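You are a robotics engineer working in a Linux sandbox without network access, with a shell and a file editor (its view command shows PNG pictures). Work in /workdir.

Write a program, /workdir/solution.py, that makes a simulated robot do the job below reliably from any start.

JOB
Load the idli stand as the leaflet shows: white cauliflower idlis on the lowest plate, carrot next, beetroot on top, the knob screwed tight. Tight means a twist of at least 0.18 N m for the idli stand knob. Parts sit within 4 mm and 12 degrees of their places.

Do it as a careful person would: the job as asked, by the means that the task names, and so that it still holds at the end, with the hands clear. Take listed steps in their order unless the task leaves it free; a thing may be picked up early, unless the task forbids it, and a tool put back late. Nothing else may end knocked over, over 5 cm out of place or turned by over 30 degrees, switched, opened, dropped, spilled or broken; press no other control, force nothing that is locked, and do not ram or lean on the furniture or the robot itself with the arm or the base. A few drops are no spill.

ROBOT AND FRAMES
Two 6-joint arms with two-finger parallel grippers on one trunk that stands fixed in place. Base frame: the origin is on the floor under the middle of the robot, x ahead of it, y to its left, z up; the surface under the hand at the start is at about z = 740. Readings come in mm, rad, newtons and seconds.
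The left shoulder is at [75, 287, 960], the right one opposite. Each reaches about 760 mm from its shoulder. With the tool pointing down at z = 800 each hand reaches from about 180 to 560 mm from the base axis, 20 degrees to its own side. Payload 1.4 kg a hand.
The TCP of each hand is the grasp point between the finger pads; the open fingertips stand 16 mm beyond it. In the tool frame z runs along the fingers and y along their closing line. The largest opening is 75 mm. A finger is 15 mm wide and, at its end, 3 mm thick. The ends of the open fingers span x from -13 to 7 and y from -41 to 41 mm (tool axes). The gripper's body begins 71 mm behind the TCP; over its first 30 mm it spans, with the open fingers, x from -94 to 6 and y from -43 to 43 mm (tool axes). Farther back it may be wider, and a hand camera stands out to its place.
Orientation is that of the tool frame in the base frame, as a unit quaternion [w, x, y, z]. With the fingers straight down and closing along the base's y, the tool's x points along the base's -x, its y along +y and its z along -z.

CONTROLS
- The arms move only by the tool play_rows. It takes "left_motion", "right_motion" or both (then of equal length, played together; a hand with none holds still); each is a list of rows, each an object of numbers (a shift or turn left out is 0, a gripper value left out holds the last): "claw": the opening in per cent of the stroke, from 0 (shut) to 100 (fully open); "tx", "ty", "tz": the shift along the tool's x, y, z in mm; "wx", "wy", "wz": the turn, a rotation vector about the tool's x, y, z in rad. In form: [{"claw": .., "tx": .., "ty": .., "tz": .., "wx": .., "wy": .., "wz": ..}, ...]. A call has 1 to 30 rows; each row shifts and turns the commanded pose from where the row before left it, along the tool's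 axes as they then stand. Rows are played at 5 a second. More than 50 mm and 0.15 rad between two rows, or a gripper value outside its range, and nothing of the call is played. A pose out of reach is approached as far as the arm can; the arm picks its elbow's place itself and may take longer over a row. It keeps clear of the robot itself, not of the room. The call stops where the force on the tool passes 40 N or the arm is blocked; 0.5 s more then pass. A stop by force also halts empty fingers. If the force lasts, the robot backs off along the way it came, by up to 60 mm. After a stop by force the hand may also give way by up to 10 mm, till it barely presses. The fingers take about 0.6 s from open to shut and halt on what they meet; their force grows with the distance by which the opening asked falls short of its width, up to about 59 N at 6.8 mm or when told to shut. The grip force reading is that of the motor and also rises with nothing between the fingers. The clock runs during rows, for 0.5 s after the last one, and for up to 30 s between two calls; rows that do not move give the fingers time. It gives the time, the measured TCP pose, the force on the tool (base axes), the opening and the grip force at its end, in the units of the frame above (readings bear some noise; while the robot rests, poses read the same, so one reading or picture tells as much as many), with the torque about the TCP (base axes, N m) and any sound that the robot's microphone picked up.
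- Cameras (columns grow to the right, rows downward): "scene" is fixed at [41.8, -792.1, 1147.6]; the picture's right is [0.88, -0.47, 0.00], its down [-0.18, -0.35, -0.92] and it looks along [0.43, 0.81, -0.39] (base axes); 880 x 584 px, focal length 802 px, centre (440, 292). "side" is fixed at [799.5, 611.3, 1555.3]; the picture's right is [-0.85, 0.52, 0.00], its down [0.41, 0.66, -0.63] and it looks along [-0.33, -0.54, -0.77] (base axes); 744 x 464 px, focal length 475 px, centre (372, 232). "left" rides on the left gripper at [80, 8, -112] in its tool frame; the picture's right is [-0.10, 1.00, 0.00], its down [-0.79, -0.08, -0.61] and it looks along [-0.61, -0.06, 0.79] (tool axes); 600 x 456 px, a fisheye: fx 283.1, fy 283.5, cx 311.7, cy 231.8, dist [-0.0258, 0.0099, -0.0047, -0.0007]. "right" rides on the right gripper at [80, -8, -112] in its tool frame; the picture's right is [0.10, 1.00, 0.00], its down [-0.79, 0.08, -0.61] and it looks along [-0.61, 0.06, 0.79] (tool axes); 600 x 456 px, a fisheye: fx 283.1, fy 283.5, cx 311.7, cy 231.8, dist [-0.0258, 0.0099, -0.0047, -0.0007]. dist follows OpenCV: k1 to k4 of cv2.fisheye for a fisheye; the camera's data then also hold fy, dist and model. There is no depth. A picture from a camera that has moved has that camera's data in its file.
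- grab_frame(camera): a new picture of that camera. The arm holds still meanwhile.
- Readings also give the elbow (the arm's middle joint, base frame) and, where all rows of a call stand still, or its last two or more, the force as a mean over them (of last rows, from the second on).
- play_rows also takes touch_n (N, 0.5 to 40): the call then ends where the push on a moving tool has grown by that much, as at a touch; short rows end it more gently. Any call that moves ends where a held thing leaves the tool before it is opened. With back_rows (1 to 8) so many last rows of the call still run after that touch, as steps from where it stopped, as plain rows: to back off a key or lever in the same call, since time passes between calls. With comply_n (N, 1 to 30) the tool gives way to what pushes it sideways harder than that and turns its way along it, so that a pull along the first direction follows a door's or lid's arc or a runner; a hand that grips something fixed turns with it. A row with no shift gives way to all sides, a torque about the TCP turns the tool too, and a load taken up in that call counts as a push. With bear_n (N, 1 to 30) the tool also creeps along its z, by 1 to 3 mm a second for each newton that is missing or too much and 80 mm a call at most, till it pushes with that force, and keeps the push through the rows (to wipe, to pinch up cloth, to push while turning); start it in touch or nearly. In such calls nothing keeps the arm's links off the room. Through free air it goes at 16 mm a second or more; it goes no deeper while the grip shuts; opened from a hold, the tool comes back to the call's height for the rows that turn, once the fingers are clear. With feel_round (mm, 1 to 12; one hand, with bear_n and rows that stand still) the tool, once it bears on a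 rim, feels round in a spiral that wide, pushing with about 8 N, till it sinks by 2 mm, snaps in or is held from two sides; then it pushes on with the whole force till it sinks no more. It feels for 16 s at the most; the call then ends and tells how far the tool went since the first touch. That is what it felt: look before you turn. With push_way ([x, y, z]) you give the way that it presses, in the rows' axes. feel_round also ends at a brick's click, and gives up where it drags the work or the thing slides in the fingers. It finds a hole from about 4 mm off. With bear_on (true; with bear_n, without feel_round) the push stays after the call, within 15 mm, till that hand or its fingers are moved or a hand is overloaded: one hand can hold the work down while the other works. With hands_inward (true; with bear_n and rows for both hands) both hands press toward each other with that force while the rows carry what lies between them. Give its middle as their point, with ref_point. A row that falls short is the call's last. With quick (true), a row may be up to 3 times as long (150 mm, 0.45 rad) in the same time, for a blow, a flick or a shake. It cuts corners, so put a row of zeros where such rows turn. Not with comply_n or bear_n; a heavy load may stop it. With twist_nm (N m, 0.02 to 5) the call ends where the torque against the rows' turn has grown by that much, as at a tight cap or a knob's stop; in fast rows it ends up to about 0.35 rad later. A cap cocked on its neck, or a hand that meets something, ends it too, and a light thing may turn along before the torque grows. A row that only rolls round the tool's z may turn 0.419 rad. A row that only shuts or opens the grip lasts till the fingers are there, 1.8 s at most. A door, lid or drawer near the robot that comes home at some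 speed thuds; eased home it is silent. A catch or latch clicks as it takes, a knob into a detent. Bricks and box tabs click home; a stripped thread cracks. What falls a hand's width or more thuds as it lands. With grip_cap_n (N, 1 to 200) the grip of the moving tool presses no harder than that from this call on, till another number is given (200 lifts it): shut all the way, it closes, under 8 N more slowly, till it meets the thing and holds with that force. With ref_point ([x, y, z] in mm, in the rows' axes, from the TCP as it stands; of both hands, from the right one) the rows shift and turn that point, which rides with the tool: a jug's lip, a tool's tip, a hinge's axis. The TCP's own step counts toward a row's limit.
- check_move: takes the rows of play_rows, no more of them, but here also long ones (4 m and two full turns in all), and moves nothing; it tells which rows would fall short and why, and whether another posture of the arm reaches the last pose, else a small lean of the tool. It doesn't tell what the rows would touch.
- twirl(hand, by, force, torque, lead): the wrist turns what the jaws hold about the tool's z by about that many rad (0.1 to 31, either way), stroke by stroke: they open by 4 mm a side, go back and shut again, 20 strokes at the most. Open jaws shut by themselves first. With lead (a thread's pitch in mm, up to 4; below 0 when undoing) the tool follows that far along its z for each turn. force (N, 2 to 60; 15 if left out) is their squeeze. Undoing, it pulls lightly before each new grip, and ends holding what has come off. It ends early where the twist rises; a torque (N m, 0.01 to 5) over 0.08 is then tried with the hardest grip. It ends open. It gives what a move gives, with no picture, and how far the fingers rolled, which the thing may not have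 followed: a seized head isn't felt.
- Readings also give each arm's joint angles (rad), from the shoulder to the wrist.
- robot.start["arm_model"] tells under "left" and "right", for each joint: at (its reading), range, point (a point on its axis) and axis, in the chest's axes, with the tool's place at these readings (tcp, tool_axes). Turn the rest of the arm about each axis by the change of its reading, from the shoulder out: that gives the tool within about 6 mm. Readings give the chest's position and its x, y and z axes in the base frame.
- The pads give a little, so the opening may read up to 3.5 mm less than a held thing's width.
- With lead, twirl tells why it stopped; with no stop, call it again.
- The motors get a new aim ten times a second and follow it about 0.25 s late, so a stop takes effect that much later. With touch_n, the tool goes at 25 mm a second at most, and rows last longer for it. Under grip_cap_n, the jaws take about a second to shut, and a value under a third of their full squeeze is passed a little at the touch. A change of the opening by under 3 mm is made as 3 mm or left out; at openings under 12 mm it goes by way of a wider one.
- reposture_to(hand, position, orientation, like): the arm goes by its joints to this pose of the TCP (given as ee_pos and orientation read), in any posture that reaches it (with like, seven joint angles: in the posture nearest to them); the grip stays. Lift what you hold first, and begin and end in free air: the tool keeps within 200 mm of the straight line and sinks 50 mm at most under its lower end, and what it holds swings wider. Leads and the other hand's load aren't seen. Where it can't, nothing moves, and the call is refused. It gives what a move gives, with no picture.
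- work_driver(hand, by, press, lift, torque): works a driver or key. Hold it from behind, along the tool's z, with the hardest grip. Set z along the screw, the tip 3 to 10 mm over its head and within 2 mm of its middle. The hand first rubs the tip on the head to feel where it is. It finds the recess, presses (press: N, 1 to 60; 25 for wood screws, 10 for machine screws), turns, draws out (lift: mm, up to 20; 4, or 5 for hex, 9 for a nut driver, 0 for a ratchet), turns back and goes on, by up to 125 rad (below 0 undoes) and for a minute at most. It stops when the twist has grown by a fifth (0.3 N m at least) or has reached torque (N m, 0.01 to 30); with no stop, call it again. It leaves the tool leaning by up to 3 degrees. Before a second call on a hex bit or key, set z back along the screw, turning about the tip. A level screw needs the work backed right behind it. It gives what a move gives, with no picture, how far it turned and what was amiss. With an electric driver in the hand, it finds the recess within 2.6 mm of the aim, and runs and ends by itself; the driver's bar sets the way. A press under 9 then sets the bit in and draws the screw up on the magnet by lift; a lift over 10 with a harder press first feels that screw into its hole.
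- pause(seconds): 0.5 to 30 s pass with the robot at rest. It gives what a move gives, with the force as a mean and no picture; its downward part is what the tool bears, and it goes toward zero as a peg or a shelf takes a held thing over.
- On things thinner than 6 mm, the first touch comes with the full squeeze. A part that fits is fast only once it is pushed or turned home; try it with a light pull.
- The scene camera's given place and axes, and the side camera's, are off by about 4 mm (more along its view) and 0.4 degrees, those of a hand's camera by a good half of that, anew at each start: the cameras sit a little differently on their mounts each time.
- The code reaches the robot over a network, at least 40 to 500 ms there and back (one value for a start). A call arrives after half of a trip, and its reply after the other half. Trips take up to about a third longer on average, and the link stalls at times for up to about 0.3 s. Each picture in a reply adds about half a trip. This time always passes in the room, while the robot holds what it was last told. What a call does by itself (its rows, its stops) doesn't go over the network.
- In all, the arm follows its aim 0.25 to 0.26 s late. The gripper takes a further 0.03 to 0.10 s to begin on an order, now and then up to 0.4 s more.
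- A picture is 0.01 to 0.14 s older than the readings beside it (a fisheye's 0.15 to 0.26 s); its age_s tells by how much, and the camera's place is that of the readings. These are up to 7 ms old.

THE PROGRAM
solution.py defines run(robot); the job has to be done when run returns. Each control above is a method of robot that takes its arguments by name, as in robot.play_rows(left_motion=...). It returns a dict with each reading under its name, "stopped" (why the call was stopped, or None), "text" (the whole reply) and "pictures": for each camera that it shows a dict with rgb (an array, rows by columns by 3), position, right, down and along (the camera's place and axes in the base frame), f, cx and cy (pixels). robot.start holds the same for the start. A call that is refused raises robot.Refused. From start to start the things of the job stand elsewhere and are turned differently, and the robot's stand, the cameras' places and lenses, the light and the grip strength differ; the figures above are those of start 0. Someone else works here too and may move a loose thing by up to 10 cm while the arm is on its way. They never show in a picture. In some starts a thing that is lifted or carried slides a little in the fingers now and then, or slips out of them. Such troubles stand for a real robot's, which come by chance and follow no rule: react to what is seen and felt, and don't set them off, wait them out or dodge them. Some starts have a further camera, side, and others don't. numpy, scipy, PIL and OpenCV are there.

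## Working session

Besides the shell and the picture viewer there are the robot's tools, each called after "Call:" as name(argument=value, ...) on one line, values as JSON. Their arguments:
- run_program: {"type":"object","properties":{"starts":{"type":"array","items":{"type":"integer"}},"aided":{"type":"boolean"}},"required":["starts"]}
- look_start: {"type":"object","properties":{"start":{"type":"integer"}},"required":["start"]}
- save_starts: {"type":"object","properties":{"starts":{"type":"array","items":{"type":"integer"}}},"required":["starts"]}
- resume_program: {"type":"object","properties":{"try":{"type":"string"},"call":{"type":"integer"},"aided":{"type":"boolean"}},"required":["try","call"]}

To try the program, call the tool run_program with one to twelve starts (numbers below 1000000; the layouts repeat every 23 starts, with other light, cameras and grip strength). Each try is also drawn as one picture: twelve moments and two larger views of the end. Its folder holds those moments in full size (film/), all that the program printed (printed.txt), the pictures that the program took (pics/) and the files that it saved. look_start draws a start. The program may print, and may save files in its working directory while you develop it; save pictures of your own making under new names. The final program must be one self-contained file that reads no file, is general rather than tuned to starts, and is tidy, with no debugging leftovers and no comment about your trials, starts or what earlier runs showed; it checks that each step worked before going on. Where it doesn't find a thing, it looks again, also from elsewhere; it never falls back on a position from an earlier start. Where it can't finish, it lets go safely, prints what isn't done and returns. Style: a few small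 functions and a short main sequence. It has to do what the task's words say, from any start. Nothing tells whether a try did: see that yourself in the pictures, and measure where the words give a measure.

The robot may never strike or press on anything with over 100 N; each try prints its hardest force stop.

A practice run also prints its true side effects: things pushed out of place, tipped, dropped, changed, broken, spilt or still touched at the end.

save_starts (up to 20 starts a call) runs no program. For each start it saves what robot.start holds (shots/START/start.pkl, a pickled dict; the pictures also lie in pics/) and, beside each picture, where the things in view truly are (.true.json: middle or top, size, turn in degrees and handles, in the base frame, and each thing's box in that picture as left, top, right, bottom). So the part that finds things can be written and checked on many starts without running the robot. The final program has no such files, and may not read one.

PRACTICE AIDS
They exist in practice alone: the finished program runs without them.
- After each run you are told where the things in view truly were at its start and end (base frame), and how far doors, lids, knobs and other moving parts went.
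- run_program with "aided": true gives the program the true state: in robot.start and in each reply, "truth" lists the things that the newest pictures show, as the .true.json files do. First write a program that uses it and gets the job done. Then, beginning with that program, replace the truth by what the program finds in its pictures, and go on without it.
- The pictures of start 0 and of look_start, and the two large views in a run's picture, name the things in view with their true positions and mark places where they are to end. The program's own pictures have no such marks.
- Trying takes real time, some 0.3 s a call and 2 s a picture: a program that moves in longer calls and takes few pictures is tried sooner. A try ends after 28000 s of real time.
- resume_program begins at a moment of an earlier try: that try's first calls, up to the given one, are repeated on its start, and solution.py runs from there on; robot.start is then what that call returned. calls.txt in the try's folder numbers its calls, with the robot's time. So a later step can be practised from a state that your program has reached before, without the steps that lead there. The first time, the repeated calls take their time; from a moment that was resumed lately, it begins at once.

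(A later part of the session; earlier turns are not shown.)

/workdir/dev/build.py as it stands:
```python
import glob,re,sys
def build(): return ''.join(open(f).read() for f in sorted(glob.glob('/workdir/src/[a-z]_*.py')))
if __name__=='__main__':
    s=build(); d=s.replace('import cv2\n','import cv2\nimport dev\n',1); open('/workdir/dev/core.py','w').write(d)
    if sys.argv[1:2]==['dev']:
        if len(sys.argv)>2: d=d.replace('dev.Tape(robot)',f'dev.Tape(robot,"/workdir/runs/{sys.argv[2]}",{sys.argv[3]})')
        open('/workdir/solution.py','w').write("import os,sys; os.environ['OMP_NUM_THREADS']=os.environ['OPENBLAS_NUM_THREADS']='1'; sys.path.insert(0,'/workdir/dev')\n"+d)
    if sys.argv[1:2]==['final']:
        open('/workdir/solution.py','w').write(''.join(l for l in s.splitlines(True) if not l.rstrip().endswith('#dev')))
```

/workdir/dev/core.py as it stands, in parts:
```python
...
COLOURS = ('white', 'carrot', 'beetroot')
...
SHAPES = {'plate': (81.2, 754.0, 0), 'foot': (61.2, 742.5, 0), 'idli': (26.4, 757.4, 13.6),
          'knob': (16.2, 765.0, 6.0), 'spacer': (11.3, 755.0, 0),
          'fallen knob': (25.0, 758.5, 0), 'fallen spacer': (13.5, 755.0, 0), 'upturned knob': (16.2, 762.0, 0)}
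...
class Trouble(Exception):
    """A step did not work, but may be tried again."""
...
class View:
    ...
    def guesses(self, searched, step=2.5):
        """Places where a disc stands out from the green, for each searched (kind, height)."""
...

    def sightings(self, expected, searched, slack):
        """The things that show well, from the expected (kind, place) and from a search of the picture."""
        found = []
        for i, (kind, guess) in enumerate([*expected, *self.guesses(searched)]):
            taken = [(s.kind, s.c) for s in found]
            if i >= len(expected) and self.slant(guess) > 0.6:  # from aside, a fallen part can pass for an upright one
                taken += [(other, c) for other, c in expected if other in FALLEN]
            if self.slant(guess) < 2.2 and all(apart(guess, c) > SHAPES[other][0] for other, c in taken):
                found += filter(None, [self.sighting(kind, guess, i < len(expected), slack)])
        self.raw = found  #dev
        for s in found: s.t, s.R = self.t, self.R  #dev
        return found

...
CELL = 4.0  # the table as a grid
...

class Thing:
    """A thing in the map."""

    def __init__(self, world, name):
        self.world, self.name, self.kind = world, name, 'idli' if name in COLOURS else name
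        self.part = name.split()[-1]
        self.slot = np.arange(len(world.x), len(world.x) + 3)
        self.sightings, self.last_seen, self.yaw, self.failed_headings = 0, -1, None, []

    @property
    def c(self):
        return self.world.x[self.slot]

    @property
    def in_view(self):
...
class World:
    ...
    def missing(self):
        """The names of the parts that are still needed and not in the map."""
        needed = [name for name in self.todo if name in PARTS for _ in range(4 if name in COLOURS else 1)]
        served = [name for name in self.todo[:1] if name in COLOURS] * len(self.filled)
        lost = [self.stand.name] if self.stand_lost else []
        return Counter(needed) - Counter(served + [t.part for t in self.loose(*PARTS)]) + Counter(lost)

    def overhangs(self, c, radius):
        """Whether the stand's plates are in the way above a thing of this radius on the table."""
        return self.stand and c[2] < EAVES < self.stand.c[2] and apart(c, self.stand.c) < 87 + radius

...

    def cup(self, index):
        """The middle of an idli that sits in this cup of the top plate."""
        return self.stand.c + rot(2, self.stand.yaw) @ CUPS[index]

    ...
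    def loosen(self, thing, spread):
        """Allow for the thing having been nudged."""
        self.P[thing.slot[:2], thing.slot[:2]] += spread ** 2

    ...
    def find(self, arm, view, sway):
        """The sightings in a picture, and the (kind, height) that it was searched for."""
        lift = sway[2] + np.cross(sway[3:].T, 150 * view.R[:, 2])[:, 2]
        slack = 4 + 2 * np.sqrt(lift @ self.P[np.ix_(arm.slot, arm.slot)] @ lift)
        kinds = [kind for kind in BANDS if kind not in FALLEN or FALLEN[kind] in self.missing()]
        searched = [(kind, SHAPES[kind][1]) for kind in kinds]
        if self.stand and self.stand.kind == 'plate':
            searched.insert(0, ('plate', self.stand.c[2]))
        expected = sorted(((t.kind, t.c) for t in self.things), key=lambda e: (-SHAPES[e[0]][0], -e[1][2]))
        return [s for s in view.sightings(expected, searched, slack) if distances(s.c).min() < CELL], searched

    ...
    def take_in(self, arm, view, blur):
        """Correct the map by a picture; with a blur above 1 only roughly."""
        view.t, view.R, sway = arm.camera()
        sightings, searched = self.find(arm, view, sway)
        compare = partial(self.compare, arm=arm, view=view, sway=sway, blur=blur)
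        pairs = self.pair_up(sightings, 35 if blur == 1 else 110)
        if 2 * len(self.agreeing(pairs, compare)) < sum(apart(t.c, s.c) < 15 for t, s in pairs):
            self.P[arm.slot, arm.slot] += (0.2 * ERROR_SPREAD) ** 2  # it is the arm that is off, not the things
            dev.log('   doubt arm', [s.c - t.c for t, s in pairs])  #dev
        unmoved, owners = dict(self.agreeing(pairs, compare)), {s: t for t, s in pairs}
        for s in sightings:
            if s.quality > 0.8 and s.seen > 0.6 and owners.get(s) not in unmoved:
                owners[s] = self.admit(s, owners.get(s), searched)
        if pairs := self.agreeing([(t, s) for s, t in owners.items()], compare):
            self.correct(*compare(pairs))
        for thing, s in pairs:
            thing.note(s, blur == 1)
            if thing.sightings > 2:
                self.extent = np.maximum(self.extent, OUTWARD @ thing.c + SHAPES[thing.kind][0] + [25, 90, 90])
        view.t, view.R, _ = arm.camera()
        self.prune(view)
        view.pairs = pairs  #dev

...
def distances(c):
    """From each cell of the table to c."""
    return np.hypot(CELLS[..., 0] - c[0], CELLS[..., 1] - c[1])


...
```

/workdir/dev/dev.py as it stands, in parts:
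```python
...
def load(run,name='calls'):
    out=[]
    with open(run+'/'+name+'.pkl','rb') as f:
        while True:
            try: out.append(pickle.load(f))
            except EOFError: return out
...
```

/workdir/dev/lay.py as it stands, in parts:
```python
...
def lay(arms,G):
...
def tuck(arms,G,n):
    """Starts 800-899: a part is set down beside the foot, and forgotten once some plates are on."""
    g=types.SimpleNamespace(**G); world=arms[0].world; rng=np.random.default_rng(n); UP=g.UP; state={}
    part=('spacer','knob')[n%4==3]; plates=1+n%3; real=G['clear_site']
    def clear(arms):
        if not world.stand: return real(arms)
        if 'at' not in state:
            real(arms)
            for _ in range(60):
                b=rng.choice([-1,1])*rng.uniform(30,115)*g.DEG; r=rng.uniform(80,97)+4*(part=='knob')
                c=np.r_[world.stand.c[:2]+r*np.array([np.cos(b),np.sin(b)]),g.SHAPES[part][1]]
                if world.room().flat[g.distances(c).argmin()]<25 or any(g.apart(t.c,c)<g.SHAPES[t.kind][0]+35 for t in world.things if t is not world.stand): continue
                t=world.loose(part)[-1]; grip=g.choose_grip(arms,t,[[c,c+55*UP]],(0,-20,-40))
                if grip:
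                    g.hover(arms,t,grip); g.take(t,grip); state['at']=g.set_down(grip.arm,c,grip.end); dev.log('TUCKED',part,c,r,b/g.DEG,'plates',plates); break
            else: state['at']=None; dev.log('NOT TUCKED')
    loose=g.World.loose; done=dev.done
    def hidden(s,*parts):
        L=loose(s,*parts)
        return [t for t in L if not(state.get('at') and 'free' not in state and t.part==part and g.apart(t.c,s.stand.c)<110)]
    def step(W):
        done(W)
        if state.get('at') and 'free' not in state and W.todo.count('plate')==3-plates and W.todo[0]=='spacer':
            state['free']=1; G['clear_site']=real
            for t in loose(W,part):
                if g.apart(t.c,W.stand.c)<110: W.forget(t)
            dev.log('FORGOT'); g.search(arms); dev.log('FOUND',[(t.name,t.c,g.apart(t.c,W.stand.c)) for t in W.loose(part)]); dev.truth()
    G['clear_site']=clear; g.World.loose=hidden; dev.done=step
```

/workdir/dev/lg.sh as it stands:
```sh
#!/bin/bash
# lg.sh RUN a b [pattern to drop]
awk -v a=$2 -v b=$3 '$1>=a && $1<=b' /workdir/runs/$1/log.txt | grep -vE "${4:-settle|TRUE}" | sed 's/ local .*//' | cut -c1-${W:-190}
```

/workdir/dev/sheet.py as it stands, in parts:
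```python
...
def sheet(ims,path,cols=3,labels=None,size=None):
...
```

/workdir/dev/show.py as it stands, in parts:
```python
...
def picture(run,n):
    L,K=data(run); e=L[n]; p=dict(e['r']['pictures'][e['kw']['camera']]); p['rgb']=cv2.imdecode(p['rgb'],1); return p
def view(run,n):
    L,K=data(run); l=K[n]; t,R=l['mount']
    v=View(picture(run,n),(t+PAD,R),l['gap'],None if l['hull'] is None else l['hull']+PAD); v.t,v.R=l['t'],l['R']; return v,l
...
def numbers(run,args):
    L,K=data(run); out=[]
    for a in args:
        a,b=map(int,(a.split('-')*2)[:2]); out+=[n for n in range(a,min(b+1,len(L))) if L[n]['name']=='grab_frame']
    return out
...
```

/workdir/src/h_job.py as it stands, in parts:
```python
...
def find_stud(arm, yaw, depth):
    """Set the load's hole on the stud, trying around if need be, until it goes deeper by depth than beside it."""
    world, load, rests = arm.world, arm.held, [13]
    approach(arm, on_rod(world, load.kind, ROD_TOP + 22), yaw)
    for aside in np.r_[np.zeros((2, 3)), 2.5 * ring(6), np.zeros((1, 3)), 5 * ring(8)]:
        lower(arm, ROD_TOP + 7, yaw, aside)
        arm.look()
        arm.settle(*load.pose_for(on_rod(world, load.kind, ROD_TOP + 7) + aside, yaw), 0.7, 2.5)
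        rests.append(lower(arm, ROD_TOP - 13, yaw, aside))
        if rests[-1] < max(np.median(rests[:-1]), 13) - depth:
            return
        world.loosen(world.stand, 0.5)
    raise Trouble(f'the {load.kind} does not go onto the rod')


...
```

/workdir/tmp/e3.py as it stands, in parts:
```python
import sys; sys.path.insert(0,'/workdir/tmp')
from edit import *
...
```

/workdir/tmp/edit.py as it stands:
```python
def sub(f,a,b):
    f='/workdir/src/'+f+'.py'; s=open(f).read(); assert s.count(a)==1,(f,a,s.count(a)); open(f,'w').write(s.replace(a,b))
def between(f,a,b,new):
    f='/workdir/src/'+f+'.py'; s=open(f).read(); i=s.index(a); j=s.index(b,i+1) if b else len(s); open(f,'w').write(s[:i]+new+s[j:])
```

```bash
cd /workdir && cat > tmp/e4.py <<'EOF'
import sys; sys.path.insert(0,'/workdir/tmp')
from edit import *
sub('d_map','''class Thing:
    """A thing in the map."""

    def __init__(self, world, name):
        self.world, self.name, self.kind = world, name, 'idli' if name in COLOURS else name
        self.part = name.split()[-1]
''','''def kind_of(name):
    return 'idli' if name in COLOURS else name


class Thing:
    """A thing in the map."""

    def __init__(self, world, name):
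        self.world, self.name, self.kind, self.part = world, name, kind_of(name), name.split()[-1]
''')
sub('d_map','''    def cup(self, index):''','''    def half_hidden(self, kind, c):
        """Whether this may be a small part that is missing, in the shade of the plates."""
        radius = SHAPES[kind][0]
        return radius < 30 and self.overhangs(c, radius + 15) and kind in map(kind_of, self.missing())

    def cup(self, index):''')
sub('d_map','''        return [s for s in view.sightings(expected, searched, slack) if distances(s.c).min() < CELL], searched''',
'''        guesses = list(view.guesses(searched))
        expected += [guess for guess in guesses if self.half_hidden(*guess)]
        return [s for s in view.sightings(expected, guesses, slack) if distances(s.c).min() < CELL], searched''')
sub('d_map','''            if s.quality > 0.8 and s.seen > 0.6 and owners.get(s) not in unmoved:''','''            clear = s.quality > 0.8 and s.seen > 0.6
            if (clear or self.half_hidden(s.kind, s.c)) and owners.get(s) not in unmoved:''')
sub('c_view','''    def sightings(self, expected, searched, slack):
        """The things that show well, from the expected (kind, place) and from a search of the picture."""
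        found = []
        for i, (kind, guess) in enumerate([*expected, *self.guesses(searched)]):''','''    def sightings(self, expected, guessed, slack):
        """The things that show well at the expected and at the merely guessed (kind, place)."""
        found = []
        for i, (kind, guess) in enumerate(expected + guessed):''')
EOF
python3 tmp/e4.py; python3 dev/build.py dev; grep -n "\.sightings(" dev/*.py tmp/*.py | grep -v core | head; cat tmp/same.py
```

```text
tmp/e4.py:25:sub('d_map','''        return [s for s in view.sightings(expected, searched, slack) if distances(s.c).min() < CELL], searched''',
tmp/e4.py:28:        return [s for s in view.sightings(expected, guesses, slack) if distances(s.c).min() < CELL], searched''')
tmp/final_v6.py:617:        return [s for s in view.sightings(expected, searched, slack) if distances(s.c).min() < CELL], searched
tmp/final_v7.py:639:        return [s for s in view.sightings(expected, searched, slack) if distances(s.c).min() < CELL], searched
tmp/t.py:10:        S=v.sightings([('plate',l['stand'])],[],5)
"""same.py FILE RUN: replays a run's replies through a final build; prints how far its commands differ from the recorded."""
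import os; os.environ['OMP_NUM_THREADS']=os.environ['OPENBLAS_NUM_THREADS']='1'
import sys,importlib.util,pickle; sys.path.insert(0,'/workdir/dev')
import dev,numpy as np
spec=importlib.util.spec_from_file_location('s',sys.argv[1]); S=importlib.util.module_from_spec(spec); spec.loader.exec_module(S)
def flat(k):
    if isinstance(k,dict): return [x for v in k.values() for x in flat(v)]
    if isinstance(k,(list,tuple)): return [x for v in k for x in flat(v)]
    return [] if isinstance(k,str) else [float(k)]
class T(dev.Tape):
    worst=0; first=None
    def next(s,name,kw):
        if s.n<len(s.old) and s.old[s.n]['name']==name:
            a,b=flat(kw),flat(s.old[s.n]['kw']); d=np.abs(np.subtract(a,b)).max(initial=0) if len(a)==len(b) else 999
            T.worst=max(T.worst,d)
            if d>0.01 and T.first is None: T.first=s.n,d
        return super().next(name,kw)
dev.log=lambda *a:None
r=T(None,'/workdir/runs/'+sys.argv[2],write=False)
try: S.run(r)
except dev.End as e: print(e)
print(sys.argv[1:],'calls',r.n,'of',len(r.old),'worst',T.worst,'first',T.first)
```

```bash
cd /workdir && grep -nE "TROUBLE" runs/020_start75/log.txt | cut -c1-120; n=$(grep -E " grip knob" runs/020_start75/log.txt | tail -3 | head -1 | awk '{print $1}'); grep -E " grip knob" runs/020_start75/log.txt; W=150 dev/lg.sh 020_start75 500 700 "settle|TRUE|wind|travel" | grep -A75 -m1 " grip knob" | cut -c1-110
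```

```text
89:  86 TROUBLE foot the fingers did not close squarely on the foot
122: 122 TROUBLE spacer the spacer slipped out of the fingers
351: 368 TROUBLE carrot the idli slipped out of the fingers
671: 694 TROUBLE knob the knob does not go onto the rod
677: 699 TROUBLE knob the knob slipped out of the fingers
 539  grip knob [650.6  77.2 764.8] None inf
 539  grip knob [650.6  77.2 764.8] [left [140. -48. 140.   0.] 0] 4.30
 555  grip knob [475.3 159.4 765.1] [left [240.   0. 240.   0.] 0] 3.77
 705  grip knob [472.1 165.3 765. ] [left [240.   0. 240.   0.] 0] 3.77
 539  grip knob [650.6  77.2 764.8] None inf
 539  grip knob [650.6  77.2 764.8] [left [140. -48. 140.   0.] 0] 4.30
 542   look 133 left [653.3  77.6 826.4] k 2
 545  gripped knob 31.00 [ 1.7 -0.1  0.5]
 547   look 134 left [649.8  77.1 812.3]  1
 549   look 135 left [476.6 158.3 819.2]  1
 551  set down knob [-0.1 -0.9 -0.3] [-0.   0.2 -0.1]
 555   look 136 left [478.3 157.3 814.1] k 2
 555  grip knob [475.3 159.4 765.1] [left [240.   0. 240.   0.] 0] 3.77
 558   look 137 left [473.8 158.  819. ] k 2
 560  gripped knob 31.90 [-1.6 -0.2 -1.2]
 562   look 138 left [475.  157.7 817. ]  1
 564   look 139 left [316.8  18.4 955.5] p 1
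 565  lower 918.00 [-0.7 -0.7  0.3] 29.20
 566   look 140 left [319.7  18.7 941.3] p 1
 568  lower 898.00 [-1.3 -0.8 13.6] 29.20
 569  lower 918.00 [-0.1  0.  -4.9] 29.10
 570   look 141 left [320.2  19.2 936. ] p 1
 572  lower 898.00 [-0.5 -0.4 13.9] 28.90
 573  lower 918.00 [-2.4 -0.2 -4.5] 28.90
 574   look 142 left [320.3  19.2 936.4] p 1
 581  lower 898.00 [-2.9 -1.1 14.9] 28.90
 582  lower 918.00 [-1.9 -1.9  0.9] 28.90
 583   look 143 left [320.   20.  941.6] p 1
 590  lower 898.00 [-0.5 -2.9 15.1] 28.80
 591  lower 918.00 [ 1.6 -2.8 -2.8] 28.80
 592   look 144 left [320.1  19.2 937.7] p 1
 599  lower 898.00 [ 0.6 -2.5 14.7] 28.80
 600  lower 918.00 [ 1.2 -1.1  4.9] 28.80
 601   look 145 left [318.9  18.8 945.6] p 1
 603  lower 898.00 [ 1.7 -1.1 15.5] 28.60
 604  lower 918.00 [ 0.3  1.2 -2.8] 28.60
 605   look 146 left [319.7  18.4 938.1] p 1
 610  lower 898.00 [-0.1  0.2 15.9] 28.50
 611  lower 918.00 [-1.4  0.4 -2.6] 28.30
 612   look 147 left [319.8  17.8 938.2] p 1
 619  lower 898.00 [-1.8  2.4 16.6] 28.30
 620  lower 918.00 [-0.4  0.2 -1.3] 28.30
 621   look 148 left [319.8  18.4 939.7] p 1
 622  lower 898.00 [-0.1 -0.3 16.8] 28.30
 623  lower 918.00 [-3.8  0.2 -0.1] 28.30
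 624   look 149 left [320.9  18.5 940.8] p 1
 631  lower 898.00 [-4.7 -0.4 16.1] 28.30
 632  lower 918.00 [-2.9 -2.6 -0.4] 28.30
 633   look 150 left [320.9  19.7 940.4] p 1
 640  lower 898.00 [-3.6 -3.6 16.9] 28.30
 641  lower 918.00 [-0.5 -3.8  0.4] 28.30
 642   look 151 left [320.   20.3 941.1] p 1
 649  lower 898.00 [-1.5 -5.8 17.2] 28.30
 650  lower 918.00 [ 1.4 -2.4  1.2] 28.30
 651   look 152 left [318.9  20.8 941.9] p 1
 658  lower 898.00 [ 2.3 -4.4 18.7] 28.20
 659  lower 918.00 [ 2.4 -1.4  0.2] 28.20
 660   look 153 left [318.   19.3 940.9] p 1
 667  lower 898.00 [ 3.  -1.1 17.9] 28.20
 668  lower 918.00 [ 2.4  1.6 -0.3] 28.20
 669   look 154 left [318.3  17.5 940.4] p 1
 676  lower 898.00 [ 1.4  2.  17.7] 28.10
 677  lower 918.00 [-1.4  2.6 -0.7] 28.10
 678   look 155 left [318.7  16.7 940. ] p 1
 685  lower 898.00 [-1.2  4.7 17.8] 28.10
 686  lower 918.00 [-3.   3.6 -1. ] 28.10
 687   look 156 left [319.9  17.3 939.9] p 1
 694  lower 898.00 [-3.   2.6 17.2] 28.10
 694 TROUBLE knob the knob does not go onto the rod
 697   look 157 left [477.2 159.4 817.8]  1
 697 STOPPED stopped in row 5 (left hand): the held thing left the tool; the commanded pose is now the measure
 697 TEXT play_rows [stopped in row 5 (left hand): the held thing left the tool; the commanded pose is now the
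 699 TROUBLE knob the knob slipped out of the fingers
```

```bash
cd /workdir && cat > tmp/crop.py <<'EOF'
import sys; sys.path.insert(0,'/workdir/dev')
from show import *
ims=[];lab=[];args=sys.argv[1:]
while args:
    run='/workdir/runs/'+args.pop(0); ns=[]
    while args and '_' not in args[0]: ns.append(args.pop(0))
    for n in numbers(run,ns):
        m=picture(run,n)['rgb'][130:300,225:395]; ims.append(cv2.resize(m,(425,425),interpolation=cv2.INTER_CUBIC)); lab.append(run.split('start')[1]+':'+str(n))
sheet(ims,'/workdir/tmp/a.png',4,lab,(425,425))
EOF
python3 tmp/crop.py 020_start75 561-569 686 696 711-720; grep -h "gripped knob" -A12 runs/01[3-8]*/log.txt runs/020*/log.txt | grep -E "gripped knob|lower 898" | awk '/gripped/{g=$4;next} g{print g, $NF, $(NF-1); g=""}' | tr -d ']' | tr '\n' ';'
```

```text
31.90 31.90 6.7;31.70 31.70 11.9;31.80 31.20 ;31.50 31.50 6.6;31.90 31.90 6.4;31.80 31.80 5.1;31.70 31.70 5.9;31.90 31.90 5.5;32.00 32.00 ;30.60 30.50 5.9;31.90 31.90 5.7;31.80 31.80 5.4;31.80 31.80 6.7;31.50 31.50 6.1;31.70 31.70 5.1;32.00 32.00 6.2;31.70 31.00 5.4;31.90 31.90 5.4;31.70 31.90 4.6;32.00 32.00 ;31.70 31.70 12.8;32.00 32.00 ;31.60 31.60 5.8;31.70 31.70 ;31.80 30.90 9.9;31.80 31.80 5.9;32.10 32.10 5.4;31.60 31.60 5.3;32.00 32.00 5.9;32.00 32.00 ;31.10 31.10 4.9;31.90 31.90 6.4;32.00 32.00 5.9;31.80 31.80 5.9;31.70 31.70 5.4;31.90 29.20 13.6;31.80 31.80 5.5;31.50 31.50 11.6;31.80 31.80 ;
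```

View /workdir/tmp/a.png

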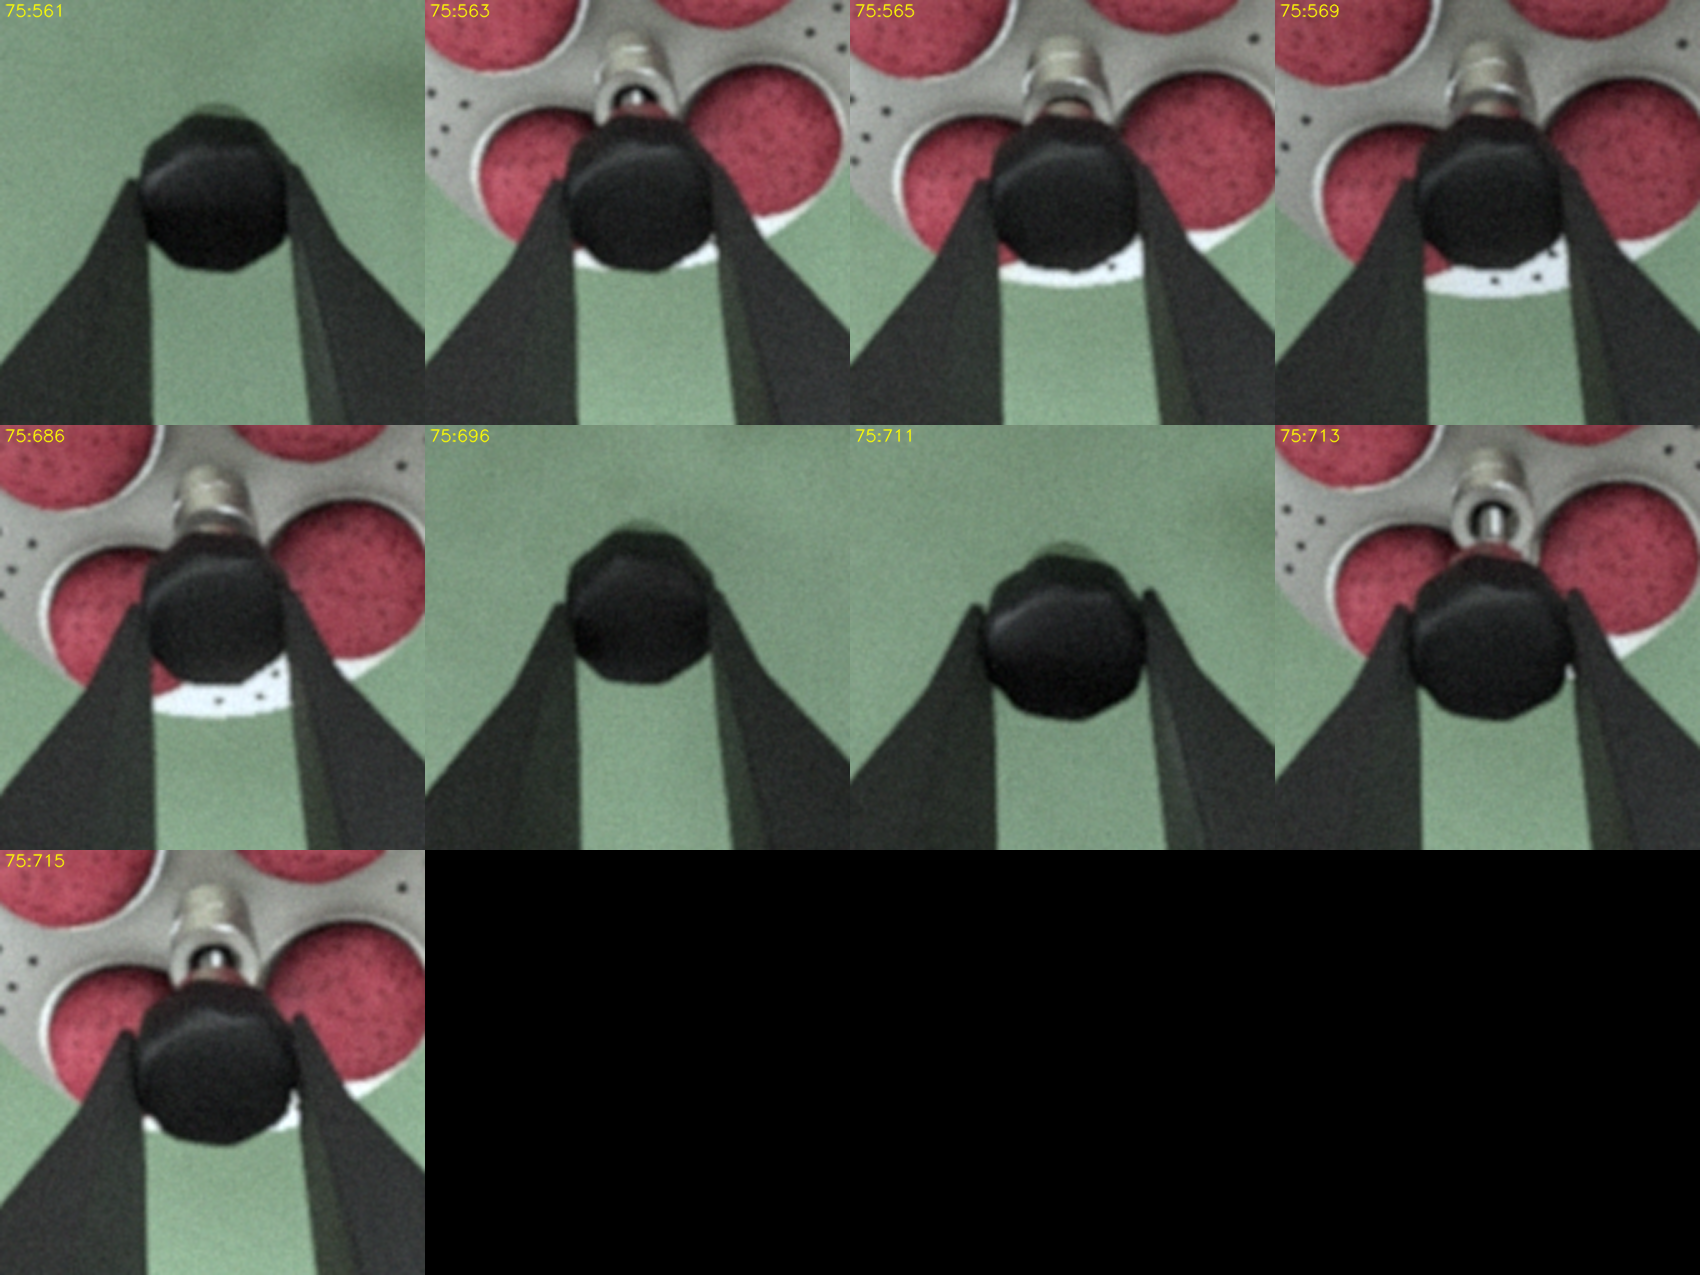

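```bash
cd /workdir && cat > tmp/e5.py <<'EOF'
import sys; sys.path.insert(0,'/workdir/tmp')
from edit import *
sub('h_job','''            return
        world.loosen(world.stand, 0.5)
    raise Trouble(f'the {load.kind} does not go onto the rod')''','''            return
        if arm.gap < load.width - 1.5:
            raise Trouble(f'the {load.kind} has slid in the fingers')
        world.loosen(world.stand, 0.5)
    raise Trouble(f'the {load.kind} does not go onto the rod')''')
EOF
grep -c "has slid in the fingers" src/h_job.py; grep -q "has slid in the fingers" src/h_job.py || python3 tmp/e5.py; python3 dev/build.py dev; diff -r tmp/src_v7 src | grep -c '^[<>]'; diff -r tmp/src_v7 src
```

```text
0
78
diff -r tmp/src_v7/a_head.py src/a_head.py
35a36
> EAVES = 772.0  # up to this height there is room under the rim of the stand's lowest plate
diff -r tmp/src_v7/c_view.py src/c_view.py
254,255c254,255
<     def sightings(self, expected, searched, slack):
<         """The things that show well, from the expected (kind, place) and from a search of the picture."""
---
>     def sightings(self, expected, guessed, slack):
>         """The things that show well at the expected and at the merely guessed (kind, place)."""
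257c257
<         for i, (kind, guess) in enumerate([*expected, *self.guesses(searched)]):
---
>         for i, (kind, guess) in enumerate(expected + guessed):
diff -r tmp/src_v7/d_map.py src/d_map.py
25a26,29
> def kind_of(name):
>     return 'idli' if name in COLOURS else name
> 
> 
30,31c34
<         self.world, self.name, self.kind = world, name, 'idli' if name in COLOURS else name
<         self.part = name.split()[-1]
---
>         self.world, self.name, self.kind, self.part = world, name, kind_of(name), name.split()[-1]
87a91,103
>     def overhangs(self, c, radius):
>         """Whether the stand's plates are in the way above a thing of this radius on the table."""
>         return self.stand and c[2] < EAVES < self.stand.c[2] and apart(c, self.stand.c) < 87 + radius
> 
>     def way_out(self, c, radius):
>         """The direction in which such a thing can leave its place."""
>         return rot(2, bearing(self.stand.c, c)) @ [0.9, 0, 0.4] if self.overhangs(c, radius) else UP
> 
>     def half_hidden(self, kind, c):
>         """Whether this may be a small part that is missing, in the shade of the plates."""
>         radius = SHAPES[kind][0]
>         return radius < 30 and self.overhangs(c, radius + 15) and kind in map(kind_of, self.missing())
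> 
166c182,184
<         return [s for s in view.sightings(expected, searched, slack) if distances(s.c).min() < CELL], searched
---
>         guesses = list(view.guesses(searched))
>         expected += [guess for guess in guesses if self.half_hidden(*guess)]
>         return [s for s in view.sightings(expected, guesses, slack) if distances(s.c).min() < CELL], searched
188c206,207
<             if s.quality > 0.8 and s.seen > 0.6 and owners.get(s) not in unmoved:
---
>             clear = s.quality > 0.8 and s.seen > 0.6
>             if (clear or self.half_hidden(s.kind, s.c)) and owners.get(s) not in unmoved:
diff -r tmp/src_v7/f_plan.py src/f_plan.py
23c23,24
<     world, other, found = arm.world, -arm.side, []
---
>     world, other = arm.world, -arm.side
>     found = [[*shoulder(other)[:2], 80, 1300, 0], [PARKED[0], PARKED[1] * other, 110, 1300, PARKED[2] - 40]]
24a26
>         x, y, z = t.c
26c28
<             found += [[*t.c[:2], 81, t.c[2] - 7], [*t.c[:2], 12, t.c[2] + 14]]
---
>             found += [[x, y, 81, z - 7, EAVES * (z > EAVES)], [x, y, 62, z - 7, 0], [x, y, 12, z + 14, 0]]
28c30
<             found.append([*t.c[:2], SHAPES[t.kind][0], t.c[2] + TOPS[t.kind] - SHAPES[t.kind][1]])
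---
>             found.append([x, y, SHAPES[t.kind][0], z + TOPS[t.kind] - SHAPES[t.kind][1], 0])
30,33c32,33
<             found += [[*t.c[:2], 6.5, ROD_TOP], [*t.c[:2], 17 if world.seat > ROD_TOP else 12, world.seat]]
<     found += [[*world.cup(i)[:2], 27, world.cup(i)[2] + 11] for i in world.filled]
<     return np.array([[*shoulder(other)[:2], 80, 1300, 0], [PARKED[0], PARKED[1] * other, 110, 1300, PARKED[2] - 40],
<                      *([*cylinder, 0] for cylinder in found)])
---
>             found += [[x, y, 6.5, ROD_TOP, 0], [x, y, 17 if world.seat > ROD_TOP else 12, world.seat, 0]]
>     return np.array(found + [[*world.cup(i)[:2], 27, world.cup(i)[2] + 11, 0] for i in world.filled])
diff -r tmp/src_v7/g_hold.py src/g_hold.py
55,57c55,57
<     how = HANDLING[thing.kind]
<     p = c + UP * (how.height - SHAPES[thing.kind][1])
<     return p, p + how.hover * UP
---
>     how, (radius, height, _) = HANDLING[thing.kind], SHAPES[thing.kind]
>     p = c + UP * (how.height - height)
>     return p, p + how.hover * thing.world.way_out(c, radius)
98c98
<     arm = grip.arm
---
>     arm, world = grip.arm, thing.world
105,106c105,106
<         there = thing in arm.world.things if thing.kind in FALLEN else thing.in_view  # these show only from above
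<         if not there or (thing.kind == 'plate' and thing.yaw is None):
---
>         elusive = thing.kind in FALLEN or world.overhangs(thing.c, SHAPES[thing.kind][0])  # few views show these
>         if not (thing in world.things if elusive else thing.in_view) or (thing.kind == 'plate' and thing.yaw is None):
147c147
<     """Go straight up from the table or the stand, and off the rod if the hand is at it."""
---
>     """Go straight up from the table or the stand: out from under its plates, or off its rod, if the hand is there."""
148a149,150
>     if world.overhangs(p, 12):
>         return arm.line(p + 55 * world.way_out(p, 12), R)
243c245
<     nearest, leans = min(arms, key=lambda arm: arm.reach(thing.c)), (0, -15, -30, -40, -48, -55)
---
>     nearest, leans = min(arms, key=lambda arm: arm.reach(thing.c)), (0, -15, -30, -40, -48, -55, 30, 36)
diff -r tmp/src_v7/h_job.py src/h_job.py
12a13
>     stand.yaw = None
60a62,63
>         if arm.gap < load.width - 1.5:
>             raise Trouble(f'the {load.kind} has slid in the fingers')
66a70
>     past = max(ROD_TOP - 16 - STACKED[arm.held.kind], z)
68c72
<         if lower(arm, max(ROD_TOP - 32, z), yaw + wiggle) < 6:
---
>         if lower(arm, past, yaw + wiggle) < 6:
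105,107c109,111
<     arm, _ = thread_on(arms, name, world.stand.yaw)
<     c = on_rod(world, name, world.seat)
<     plate = world.add(name, c, (2, 2, 3))
---
>     arm, place = thread_on(arms, name, world.stand.yaw)
>     c = np.r_[place[:2], on_rod(world, name, world.seat)[2]]
>     plate = world.add(name, c, (4, 4, 3))
```

```bash
cd /workdir && python3 - <<'EOF'
s=open('dev/lay.py').read()
s=s.replace("part=('spacer','knob')[n%4==3]; plates=1+n%3; real=G['clear_site']","part=('spacer','knob')[n%4==3]; plates=1+n%3; real=G['clear_site']\n    if n>=820: part,plates='beetroot',1+n%2")
s=s.replace("r=rng.uniform(80,97)+4*(part=='knob')","r=rng.uniform(80,97)+4*(part=='knob')+13*(n>=820)").replace("g.SHAPES[part][1]]","g.SHAPES[g.kind_of(part)][1]]").replace("[g.distances(c).argmin()]<25","[g.distances(c).argmin()]<25+12*(n>=820)").replace("g.SHAPES[t.kind][0]+35 for","g.SHAPES[t.kind][0]+35+12*(n>=820) for").replace("<110","<115")
open('dev/lay.py','w').write(s)
EOF
python3 dev/build.py dev; python3 -c "
import ast;ast.parse(open('/workdir/solution.py').read());ast.parse(open('/workdir/dev/lay.py').read())"
```

```text
(no output)
```

Call:
run_program(starts=[806,803,807,811,820,823], aided=true)

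```text
start 806: the program ran to its end; ended at 1530 s after 770 calls; force stops 0; side effects: none; picture: runs/021_start806/film.png
truly, at the start (base frame, mm): idli stand foot middle [488.0, 58.0, 825.0], turned -93.0 degrees; spacer middle [373.0, -19.0, 748.0], turned -69.0 degrees; idli plate middle [371.0, 264.0, 754.0], turned -84.0 degrees; small cauliflower idli middle [436.0, -142.0, 757.0], turned -100.0 degrees; small cauliflower idli middle [512.0, -216.0, 757.0], turned 5.0 degrees; small cauliflower idli middle [514.0, -366.0, 757.0], turned -67.0 degrees; small cauliflower idli middle [587.0, -290.0, 757.0], turned 157.0 degrees; spacer middle [630.0, 71.0, 748.0], turned 151.0 degrees; idli plate middle [570.0, 283.0, 754.0], turned -59.0 degrees; small carrot idli middle [438.0, -217.0, 757.0], turned 158.0 degrees; small carrot idli middle [440.0, -367.0, 757.0], turned -157.0 degrees; small carrot idli middle [513.0, -291.0, 757.0], turned 102.0 degrees; small carrot idli middle [584.0, -140.0, 757.0], turned -40.0 degrees; spacer middle [538.0, -43.0, 748.0], turned 154.0 degrees; idli plate middle [470.0, 435.0, 754.0], turned -105.0 degrees; small beetroot idli middle [439.0, -292.0, 757.0], turned 77.0 degrees
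truly, at the end (base frame, mm): idli stand foot middle [340.0, -11.0, 825.0], turned -147.0 degrees; spacer middle [339.0, -12.0, 802.0], turned 145.0 degrees; idli plate middle [340.0, -11.0, 780.0], turned -150.0 degrees; small cauliflower idli middle [292.0, 1.0, 784.0], turned -17.0 degrees; small cauliflower idli middle [387.0, -25.0, 784.0], turned 37.0 degrees; small cauliflower idli middle [352.0, 35.0, 784.0], turned 13.0 degrees; small cauliflower idli middle [328.0, -59.0, 784.0], turned -165.0 degrees; spacer middle [340.0, -12.0, 890.0], turned -88.0 degrees; idli plate middle [340.0, -11.0, 824.0], turned -151.0 degrees; small carrot idli middle [293.0, 1.0, 828.0], turned 177.0 degrees; small carrot idli middle [386.0, -25.0, 828.0], turned 126.0 degrees; small carrot idli middle [353.0, 35.0, 828.0], turned 103.0 degrees; small carrot idli middle [326.0, -59.0, 828.0], turned 1.0 degrees; spacer middle [339.0, -12.0, 846.0], turned 136.0 degrees; idli plate middle [340.0, -12.0, 868.0], turned -151.0 degrees; small beetroot idli middle [353.0, 35.0, 872.0], turned 58.0 degrees
foot: the fingers did not close squarely on the foot
beetroot: the idli slipped out of the fingers

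start 803: the program ran to its end; ended at 1273 s after 771 calls; force stops 0; side effects: none; picture: runs/021_start803/film.png
truly, at the start (base frame, mm): idli stand foot middle [514.0, 110.0, 825.0], turned 178.0 degrees; spacer middle [369.0, 36.0, 748.0], turned 44.0 degrees; idli plate middle [325.0, 315.0, 754.0], turned -80.0 degrees; small cauliflower idli middle [308.0, -71.0, 757.0], turned -100.0 degrees; small cauliflower idli middle [382.0, -146.0, 757.0], turned 5.0 degrees; small cauliflower idli middle [382.0, -296.0, 757.0], turned -68.0 degrees; small cauliflower idli middle [456.0, -220.0, 757.0], turned 156.0 degrees; spacer middle [277.0, 461.0, 748.0], turned 148.0 degrees; idli plate middle [516.0, 319.0, 754.0], turned -53.0 degrees; small carrot idli middle [308.0, -146.0, 757.0], turned 157.0 degrees; small carrot idli middle [308.0, -296.0, 757.0], turned -157.0 degrees; small carrot idli middle [382.0, -221.0, 757.0], turned 101.0 degrees; small carrot idli middle [456.0, -70.0, 757.0], turned -41.0 degrees; spacer middle [336.0, 101.0, 748.0], turned -105.0 degrees; idli plate middle [420.0, 485.0, 754.0], turned -105.0 degrees; small beetroot idli middle [308.0, -221.0, 757.0], turned 77.0 degrees
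truly, at the end (base frame, mm): idli stand foot middle [311.0, 89.0, 825.0], turned 134.0 degrees; spacer middle [311.0, 90.0, 890.0], turned 179.0 degrees; idli plate middle [311.0, 89.0, 780.0], turned -135.0 degrees; small cauliflower idli middle [261.0, 90.0, 784.0], turned -106.0 degrees; small cauliflower idli middle [311.0, 139.0, 784.0], turned -77.0 degrees; small cauliflower idli middle [360.0, 89.0, 784.0], turned -80.0 degrees; small cauliflower idli middle [311.0, 41.0, 784.0], turned 164.0 degrees; spacer middle [310.0, 89.0, 846.0], turned 113.0 degrees; idli plate middle [311.0, 89.0, 824.0], turned -134.0 degrees; small carrot idli middle [359.0, 90.0, 828.0], turned 132.0 degrees; small carrot idli middle [261.0, 88.0, 828.0], turned 156.0 degrees; small carrot idli middle [310.0, 138.0, 828.0], turned 157.0 degrees; small carrot idli middle [311.0, 40.0, 828.0], turned -46.0 degrees; spacer middle [311.0, 90.0, 758.0], turned -138.0 degrees; idli plate middle [311.0, 89.0, 868.0], turned -45.0 degrees; small beetroot idli middle [360.0, 90.0, 872.0], turned 11.0 degrees
foot: the spacer does not show where it was
knob: there is no knob to be seen

start 807: the program ran to its end; ended at 1104 s after 681 calls; force stops 0; side effects: none; picture: runs/021_start807/film.png
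truly, at the start (base frame, mm): idli stand foot middle [458.0, -53.0, 825.0], turned -90.0 degrees; spacer middle [305.0, 288.0, 748.0], turned 6.0 degrees; idli plate middle [362.0, 137.0, 754.0], turned -80.0 degrees; small cauliflower idli middle [407.0, -245.0, 757.0], turned -100.0 degrees; small cauliflower idli middle [481.0, -319.0, 757.0], turned 5.0 degrees; small cauliflower idli middle [483.0, -469.0, 757.0], turned -67.0 degrees; small cauliflower idli middle [556.0, -394.0, 757.0], turned 157.0 degrees; spacer middle [626.0, -8.0, 748.0], turned 139.0 degrees; idli plate middle [578.0, 170.0, 754.0], turned -57.0 degrees; small carrot idli middle [407.0, -320.0, 757.0], turned 157.0 degrees; small carrot idli middle [409.0, -470.0, 757.0], turned -157.0 degrees; small carrot idli middle [482.0, -394.0, 757.0], turned 101.0 degrees; small carrot idli middle [555.0, -244.0, 757.0], turned -40.0 degrees; spacer middle [581.0, -68.0, 748.0], turned 68.0 degrees; idli plate middle [470.0, 335.0, 754.0], turned -105.0 degrees; small beetroot idli middle [408.0, -395.0, 757.0], turned 77.0 degrees
truly, at the end (base frame, mm): idli stand foot middle [324.0, -70.0, 825.0], turned -140.0 degrees; spacer middle [325.0, -69.0, 846.0], turned 5.0 degrees; idli plate middle [324.0, -70.0, 780.0], turned 133.0 degrees; small cauliflower idli middle [275.0, -68.0, 784.0], turned 18.0 degrees; small cauliflower idli middle [373.0, -72.0, 784.0], turned 46.0 degrees; small cauliflower idli middle [323.0, -120.0, 784.0], turned -85.0 degrees; small cauliflower idli middle [326.0, -21.0, 784.0], turned 160.0 degrees; spacer middle [324.0, -69.0, 890.0], turned 7.0 degrees; idli plate middle [325.0, -70.0, 824.0], turned 132.0 degrees; small carrot idli middle [327.0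, -22.0, 828.0], turned 156.0 degrees; small carrot idli middle [322.0, -118.0, 828.0], turned -157.0 degrees; small carrot idli middle [275.0, -68.0, 828.0], turned -169.0 degrees; small carrot idli middle [373.0, -73.0, 828.0], turned -43.0 degrees; spacer middle [324.0, -70.0, 802.0], turned 70.0 degrees; idli plate middle [324.0, -70.0, 868.0], turned -136.0 degrees; small beetroot idli middle [326.0, -21.0, 872.0], turned 87.0 degrees
foot: the fingers did not close squarely on the foot

start 811: the program ran to its end; ended at 1199 s after 733 calls; force stops 0; side effects: none; picture: runs/021_start811/film.png
truly, at the start (base frame, mm): idli stand foot middle [493.0, 94.0, 825.0], turned -93.0 degrees; spacer middle [317.0, 189.0, 748.0], turned 153.0 degrees; idli plate middle [378.0, 315.0, 754.0], turned -88.0 degrees; small cauliflower idli middle [416.0, -95.0, 757.0], turned -85.0 degrees; small cauliflower idli middle [508.0, -147.0, 757.0], turned 20.0 degrees; small cauliflower idli middle [548.0, -292.0, 757.0], turned -52.0 degrees; small cauliflower idli middle [599.0, -199.0, 757.0], turned 172.0 degrees; spacer middle [396.0, 51.0, 748.0], turned -143.0 degrees; idli plate middle [565.0, 313.0, 754.0], turned -59.0 degrees; small carrot idli middle [437.0, -167.0, 757.0], turned 173.0 degrees; small carrot idli middle [477.0, -312.0, 757.0], turned -142.0 degrees; small carrot idli middle [528.0, -219.0, 757.0], turned 117.0 degrees; small carrot idli middle [559.0, -55.0, 757.0], turned -25.0 degrees; spacer middle [376.0, 158.0, 748.0], turned -117.0 degrees; idli plate middle [470.0, 485.0, 754.0], turned -105.0 degrees; small beetroot idli middle [457.0, -239.0, 757.0], turned 92.0 degrees
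truly, at the end (base frame, mm): idli stand foot middle [328.0, 33.0, 825.0], turned -147.0 degrees; spacer middle [327.0, 34.0, 802.0], turned 139.0 degrees; idli plate middle [328.0, 34.0, 780.0], turned -146.0 degrees; small cauliflower idli middle [336.0, 82.0, 784.0], turned -161.0 degrees; small cauliflower idli middle [375.0, 24.0, 784.0], turned -15.0 degrees; small cauliflower idli middle [279.0, 43.0, 784.0], turned 93.0 degrees; small cauliflower idli middle [319.0, -14.0, 784.0], turned -163.0 degrees; spacer middle [327.0, 33.0, 890.0], turned -169.0 degrees; idli plate middle [328.0, 33.0, 824.0], turned 35.0 degrees; small carrot idli middle [335.0, 82.0, 828.0], turned 156.0 degrees; small carrot idli middle [279.0, 41.0, 828.0], turned -130.0 degrees; small carrot idli middle [377.0, 25.0, 828.0], turned 100.0 degrees; small carrot idli middle [319.0, -15.0, 828.0], turned -30.0 degrees; spacer middle [327.0, 34.0, 758.0], turned 6.0 degrees; idli plate middle [328.0, 33.0, 868.0], turned -54.0 degrees; small beetroot idli middle [335.0, 82.0, 872.0], turned 75.0 degrees
foot: the fingers did not close squarely on the foot

start 820: the program ran to its end; ended at 1439 s after 864 calls; force stops 0; side effects: none; picture: runs/021_start820/film.png
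truly, at the start (base frame, mm): idli stand foot middle [513.0, 42.0, 825.0], turned -103.0 degrees; spacer middle [319.0, 22.0, 748.0], turned 110.0 degrees; idli plate middle [279.0, 252.0, 754.0], turned -89.0 degrees; small cauliflower idli middle [268.0, -138.0, 757.0], turned -103.0 degrees; small cauliflower idli middle [339.0, -217.0, 757.0], turned 2.0 degrees; small cauliflower idli middle [332.0, -366.0, 757.0], turned -71.0 degrees; small cauliflower idli middle [410.0, -295.0, 757.0], turned 154.0 degrees; spacer middle [403.0, 26.0, 748.0], turned -20.0 degrees; idli plate middle [491.0, 288.0, 754.0], turned -50.0 degrees; small carrot idli middle [265.0, -213.0, 757.0], turned 154.0 degrees; small carrot idli middle [259.0, -363.0, 757.0], turned -160.0 degrees; small carrot idli middle [336.0, -292.0, 757.0], turned 98.0 degrees; small carrot idli middle [416.0, -145.0, 757.0], turned -43.0 degrees; spacer middle [216.0, -10.0, 748.0], turned 123.0 degrees; idli plate middle [370.0, 435.0, 754.0], turned -105.0 degrees; small beetroot idli middle [262.0, -288.0, 757.0], turned 74.0 degrees
truly, at the end (base frame, mm): idli stand foot middle [334.0, 87.0, 825.0], turned 165.0 degrees; spacer middle [333.0, 87.0, 846.0], turned 23.0 degrees; idli plate middle [333.0, 87.0, 780.0], turned -109.0 degrees; small cauliflower idli middle [377.0, 109.0, 784.0], turned -33.0 degrees; small cauliflower idli middle [311.0, 131.0, 784.0], turned 63.0 degrees; small cauliflower idli middle [356.0, 43.0, 784.0], turned -148.0 degrees; small cauliflower idli middle [290.0, 65.0, 784.0], turned 84.0 degrees; spacer middle [334.0, 87.0, 802.0], turned -103.0 degrees; idli plate middle [334.0, 87.0, 824.0], turned -15.0 degrees; small carrot idli middle [376.0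, 112.0, 828.0], turned 77.0 degrees; small carrot idli middle [358.0, 45.0, 828.0], turned -121.0 degrees; small carrot idli middle [309.0, 129.0, 828.0], turned 135.0 degrees; small carrot idli middle [292.0, 63.0, 828.0], turned 162.0 degrees; spacer middle [333.0, 87.0, 758.0], turned -60.0 degrees; idli plate middle [334.0, 87.0, 868.0], turned 165.0 degrees; small beetroot idli middle [358.0, 45.0, 872.0], turned 106.0 degrees
foot: the knob slipped out of the fingers
foot: the knob slipped out of the fingers
foot: the fingers did not close squarely on the foot
tightening: stopped in row 4 (left hand): the held thing left the tool; the commanded pose is now the measured one

start 823: the program ran to its end; ended at 310 s after 175 calls; force stops 0; side effects: none; picture: runs/021_start823/film.png
truly, at the start (base frame, mm): idli stand foot middle [520.0, 17.0, 825.0], turned 108.0 degrees; spacer middle [324.0, 105.0, 748.0], turned 126.0 degrees; idli plate middle [375.0, 265.0, 754.0], turned -80.0 degrees; small cauliflower idli middle [396.0, -130.0, 757.0], turned -102.0 degrees; small cauliflower idli middle [468.0, -207.0, 757.0], turned 3.0 degrees; small cauliflower idli middle [463.0, -357.0, 757.0], turned -70.0 degrees; small cauliflower idli middle [539.0, -285.0, 757.0], turned 155.0 degrees; spacer middle [361.0, 10.0, 748.0], turned 59.0 degrees; idli plate middle [605.0, 301.0, 754.0], turned -87.0 degrees; small carrot idli middle [394.0, -205.0, 757.0], turned 155.0 degrees; small carrot idli middle [389.0, -355.0, 757.0], turned -159.0 degrees; small carrot idli middle [465.0, -282.0, 757.0], turned 99.0 degrees; small carrot idli middle [544.0, -135.0, 757.0], turned -43.0 degrees; spacer middle [315.0, -28.0, 748.0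], turned -176.0 degrees; idli plate middle [470.0, 435.0, 754.0], turned -105.0 degrees; small beetroot idli middle [391.0, -280.0, 757.0], turned 75.0 degrees
truly, at the end (base frame, mm): idli stand foot middle [588.0, 42.0, 825.0], turned 107.0 degrees; spacer middle [457.0, 168.0, 748.0], turned 127.0 degrees; idli plate middle [375.0, 265.0, 754.0], turned -80.0 degrees; small cauliflower idli middle [396.0, -130.0, 757.0], turned -102.0 degrees; small cauliflower idli middle [468.0, -207.0, 757.0], turned 3.0 degrees; small cauliflower idli middle [463.0, -357.0, 757.0], turned -70.0 degrees; small cauliflower idli middle [539.0, -285.0, 757.0], turned 155.0 degrees; spacer middle [296.0, -92.0, 748.0], turned 58.0 degrees; idli plate middle [605.0, 301.0, 754.0], turned -87.0 degrees; small carrot idli middle [394.0, -205.0, 757.0], turned 155.0 degrees; small carrot idli middle [389.0, -355.0, 757.0], turned -159.0 degrees; small carrot idli middle [465.0, -282.0, 757.0], turned 99.0 degrees; small carrot idli middle [544.0, -135.0, 757.0], turned -43.0 degrees; spacer middle [295.0, -151.0, 748.0], turned -175.0 degrees; idli plate middle [470.0, 435.0, 754.0], turned -105.0 degrees; small beetroot idli middle [391.0, -280.0, 757.0], turned 75.0 degrees
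foot: the foot does not show where it was
foot: the fingers did not close squarely on the foot
foot: the foot does not show where it was
foot: the fingers did not close squarely on the foot
foot: the foot does not show where it was
foot: the fingers did not close squarely on the foot
foot: the foot does not show where it was
foot: the fingers did not close squarely on the foot
foot: the foot does not show where it was
foot: the foot does not show where it was
Stopped: the step "foot" did not work. Not done: foot, spacer, plate, white, spacer, plate, carrot, spacer, plate, beetroot, spacer, knob, tightening
```

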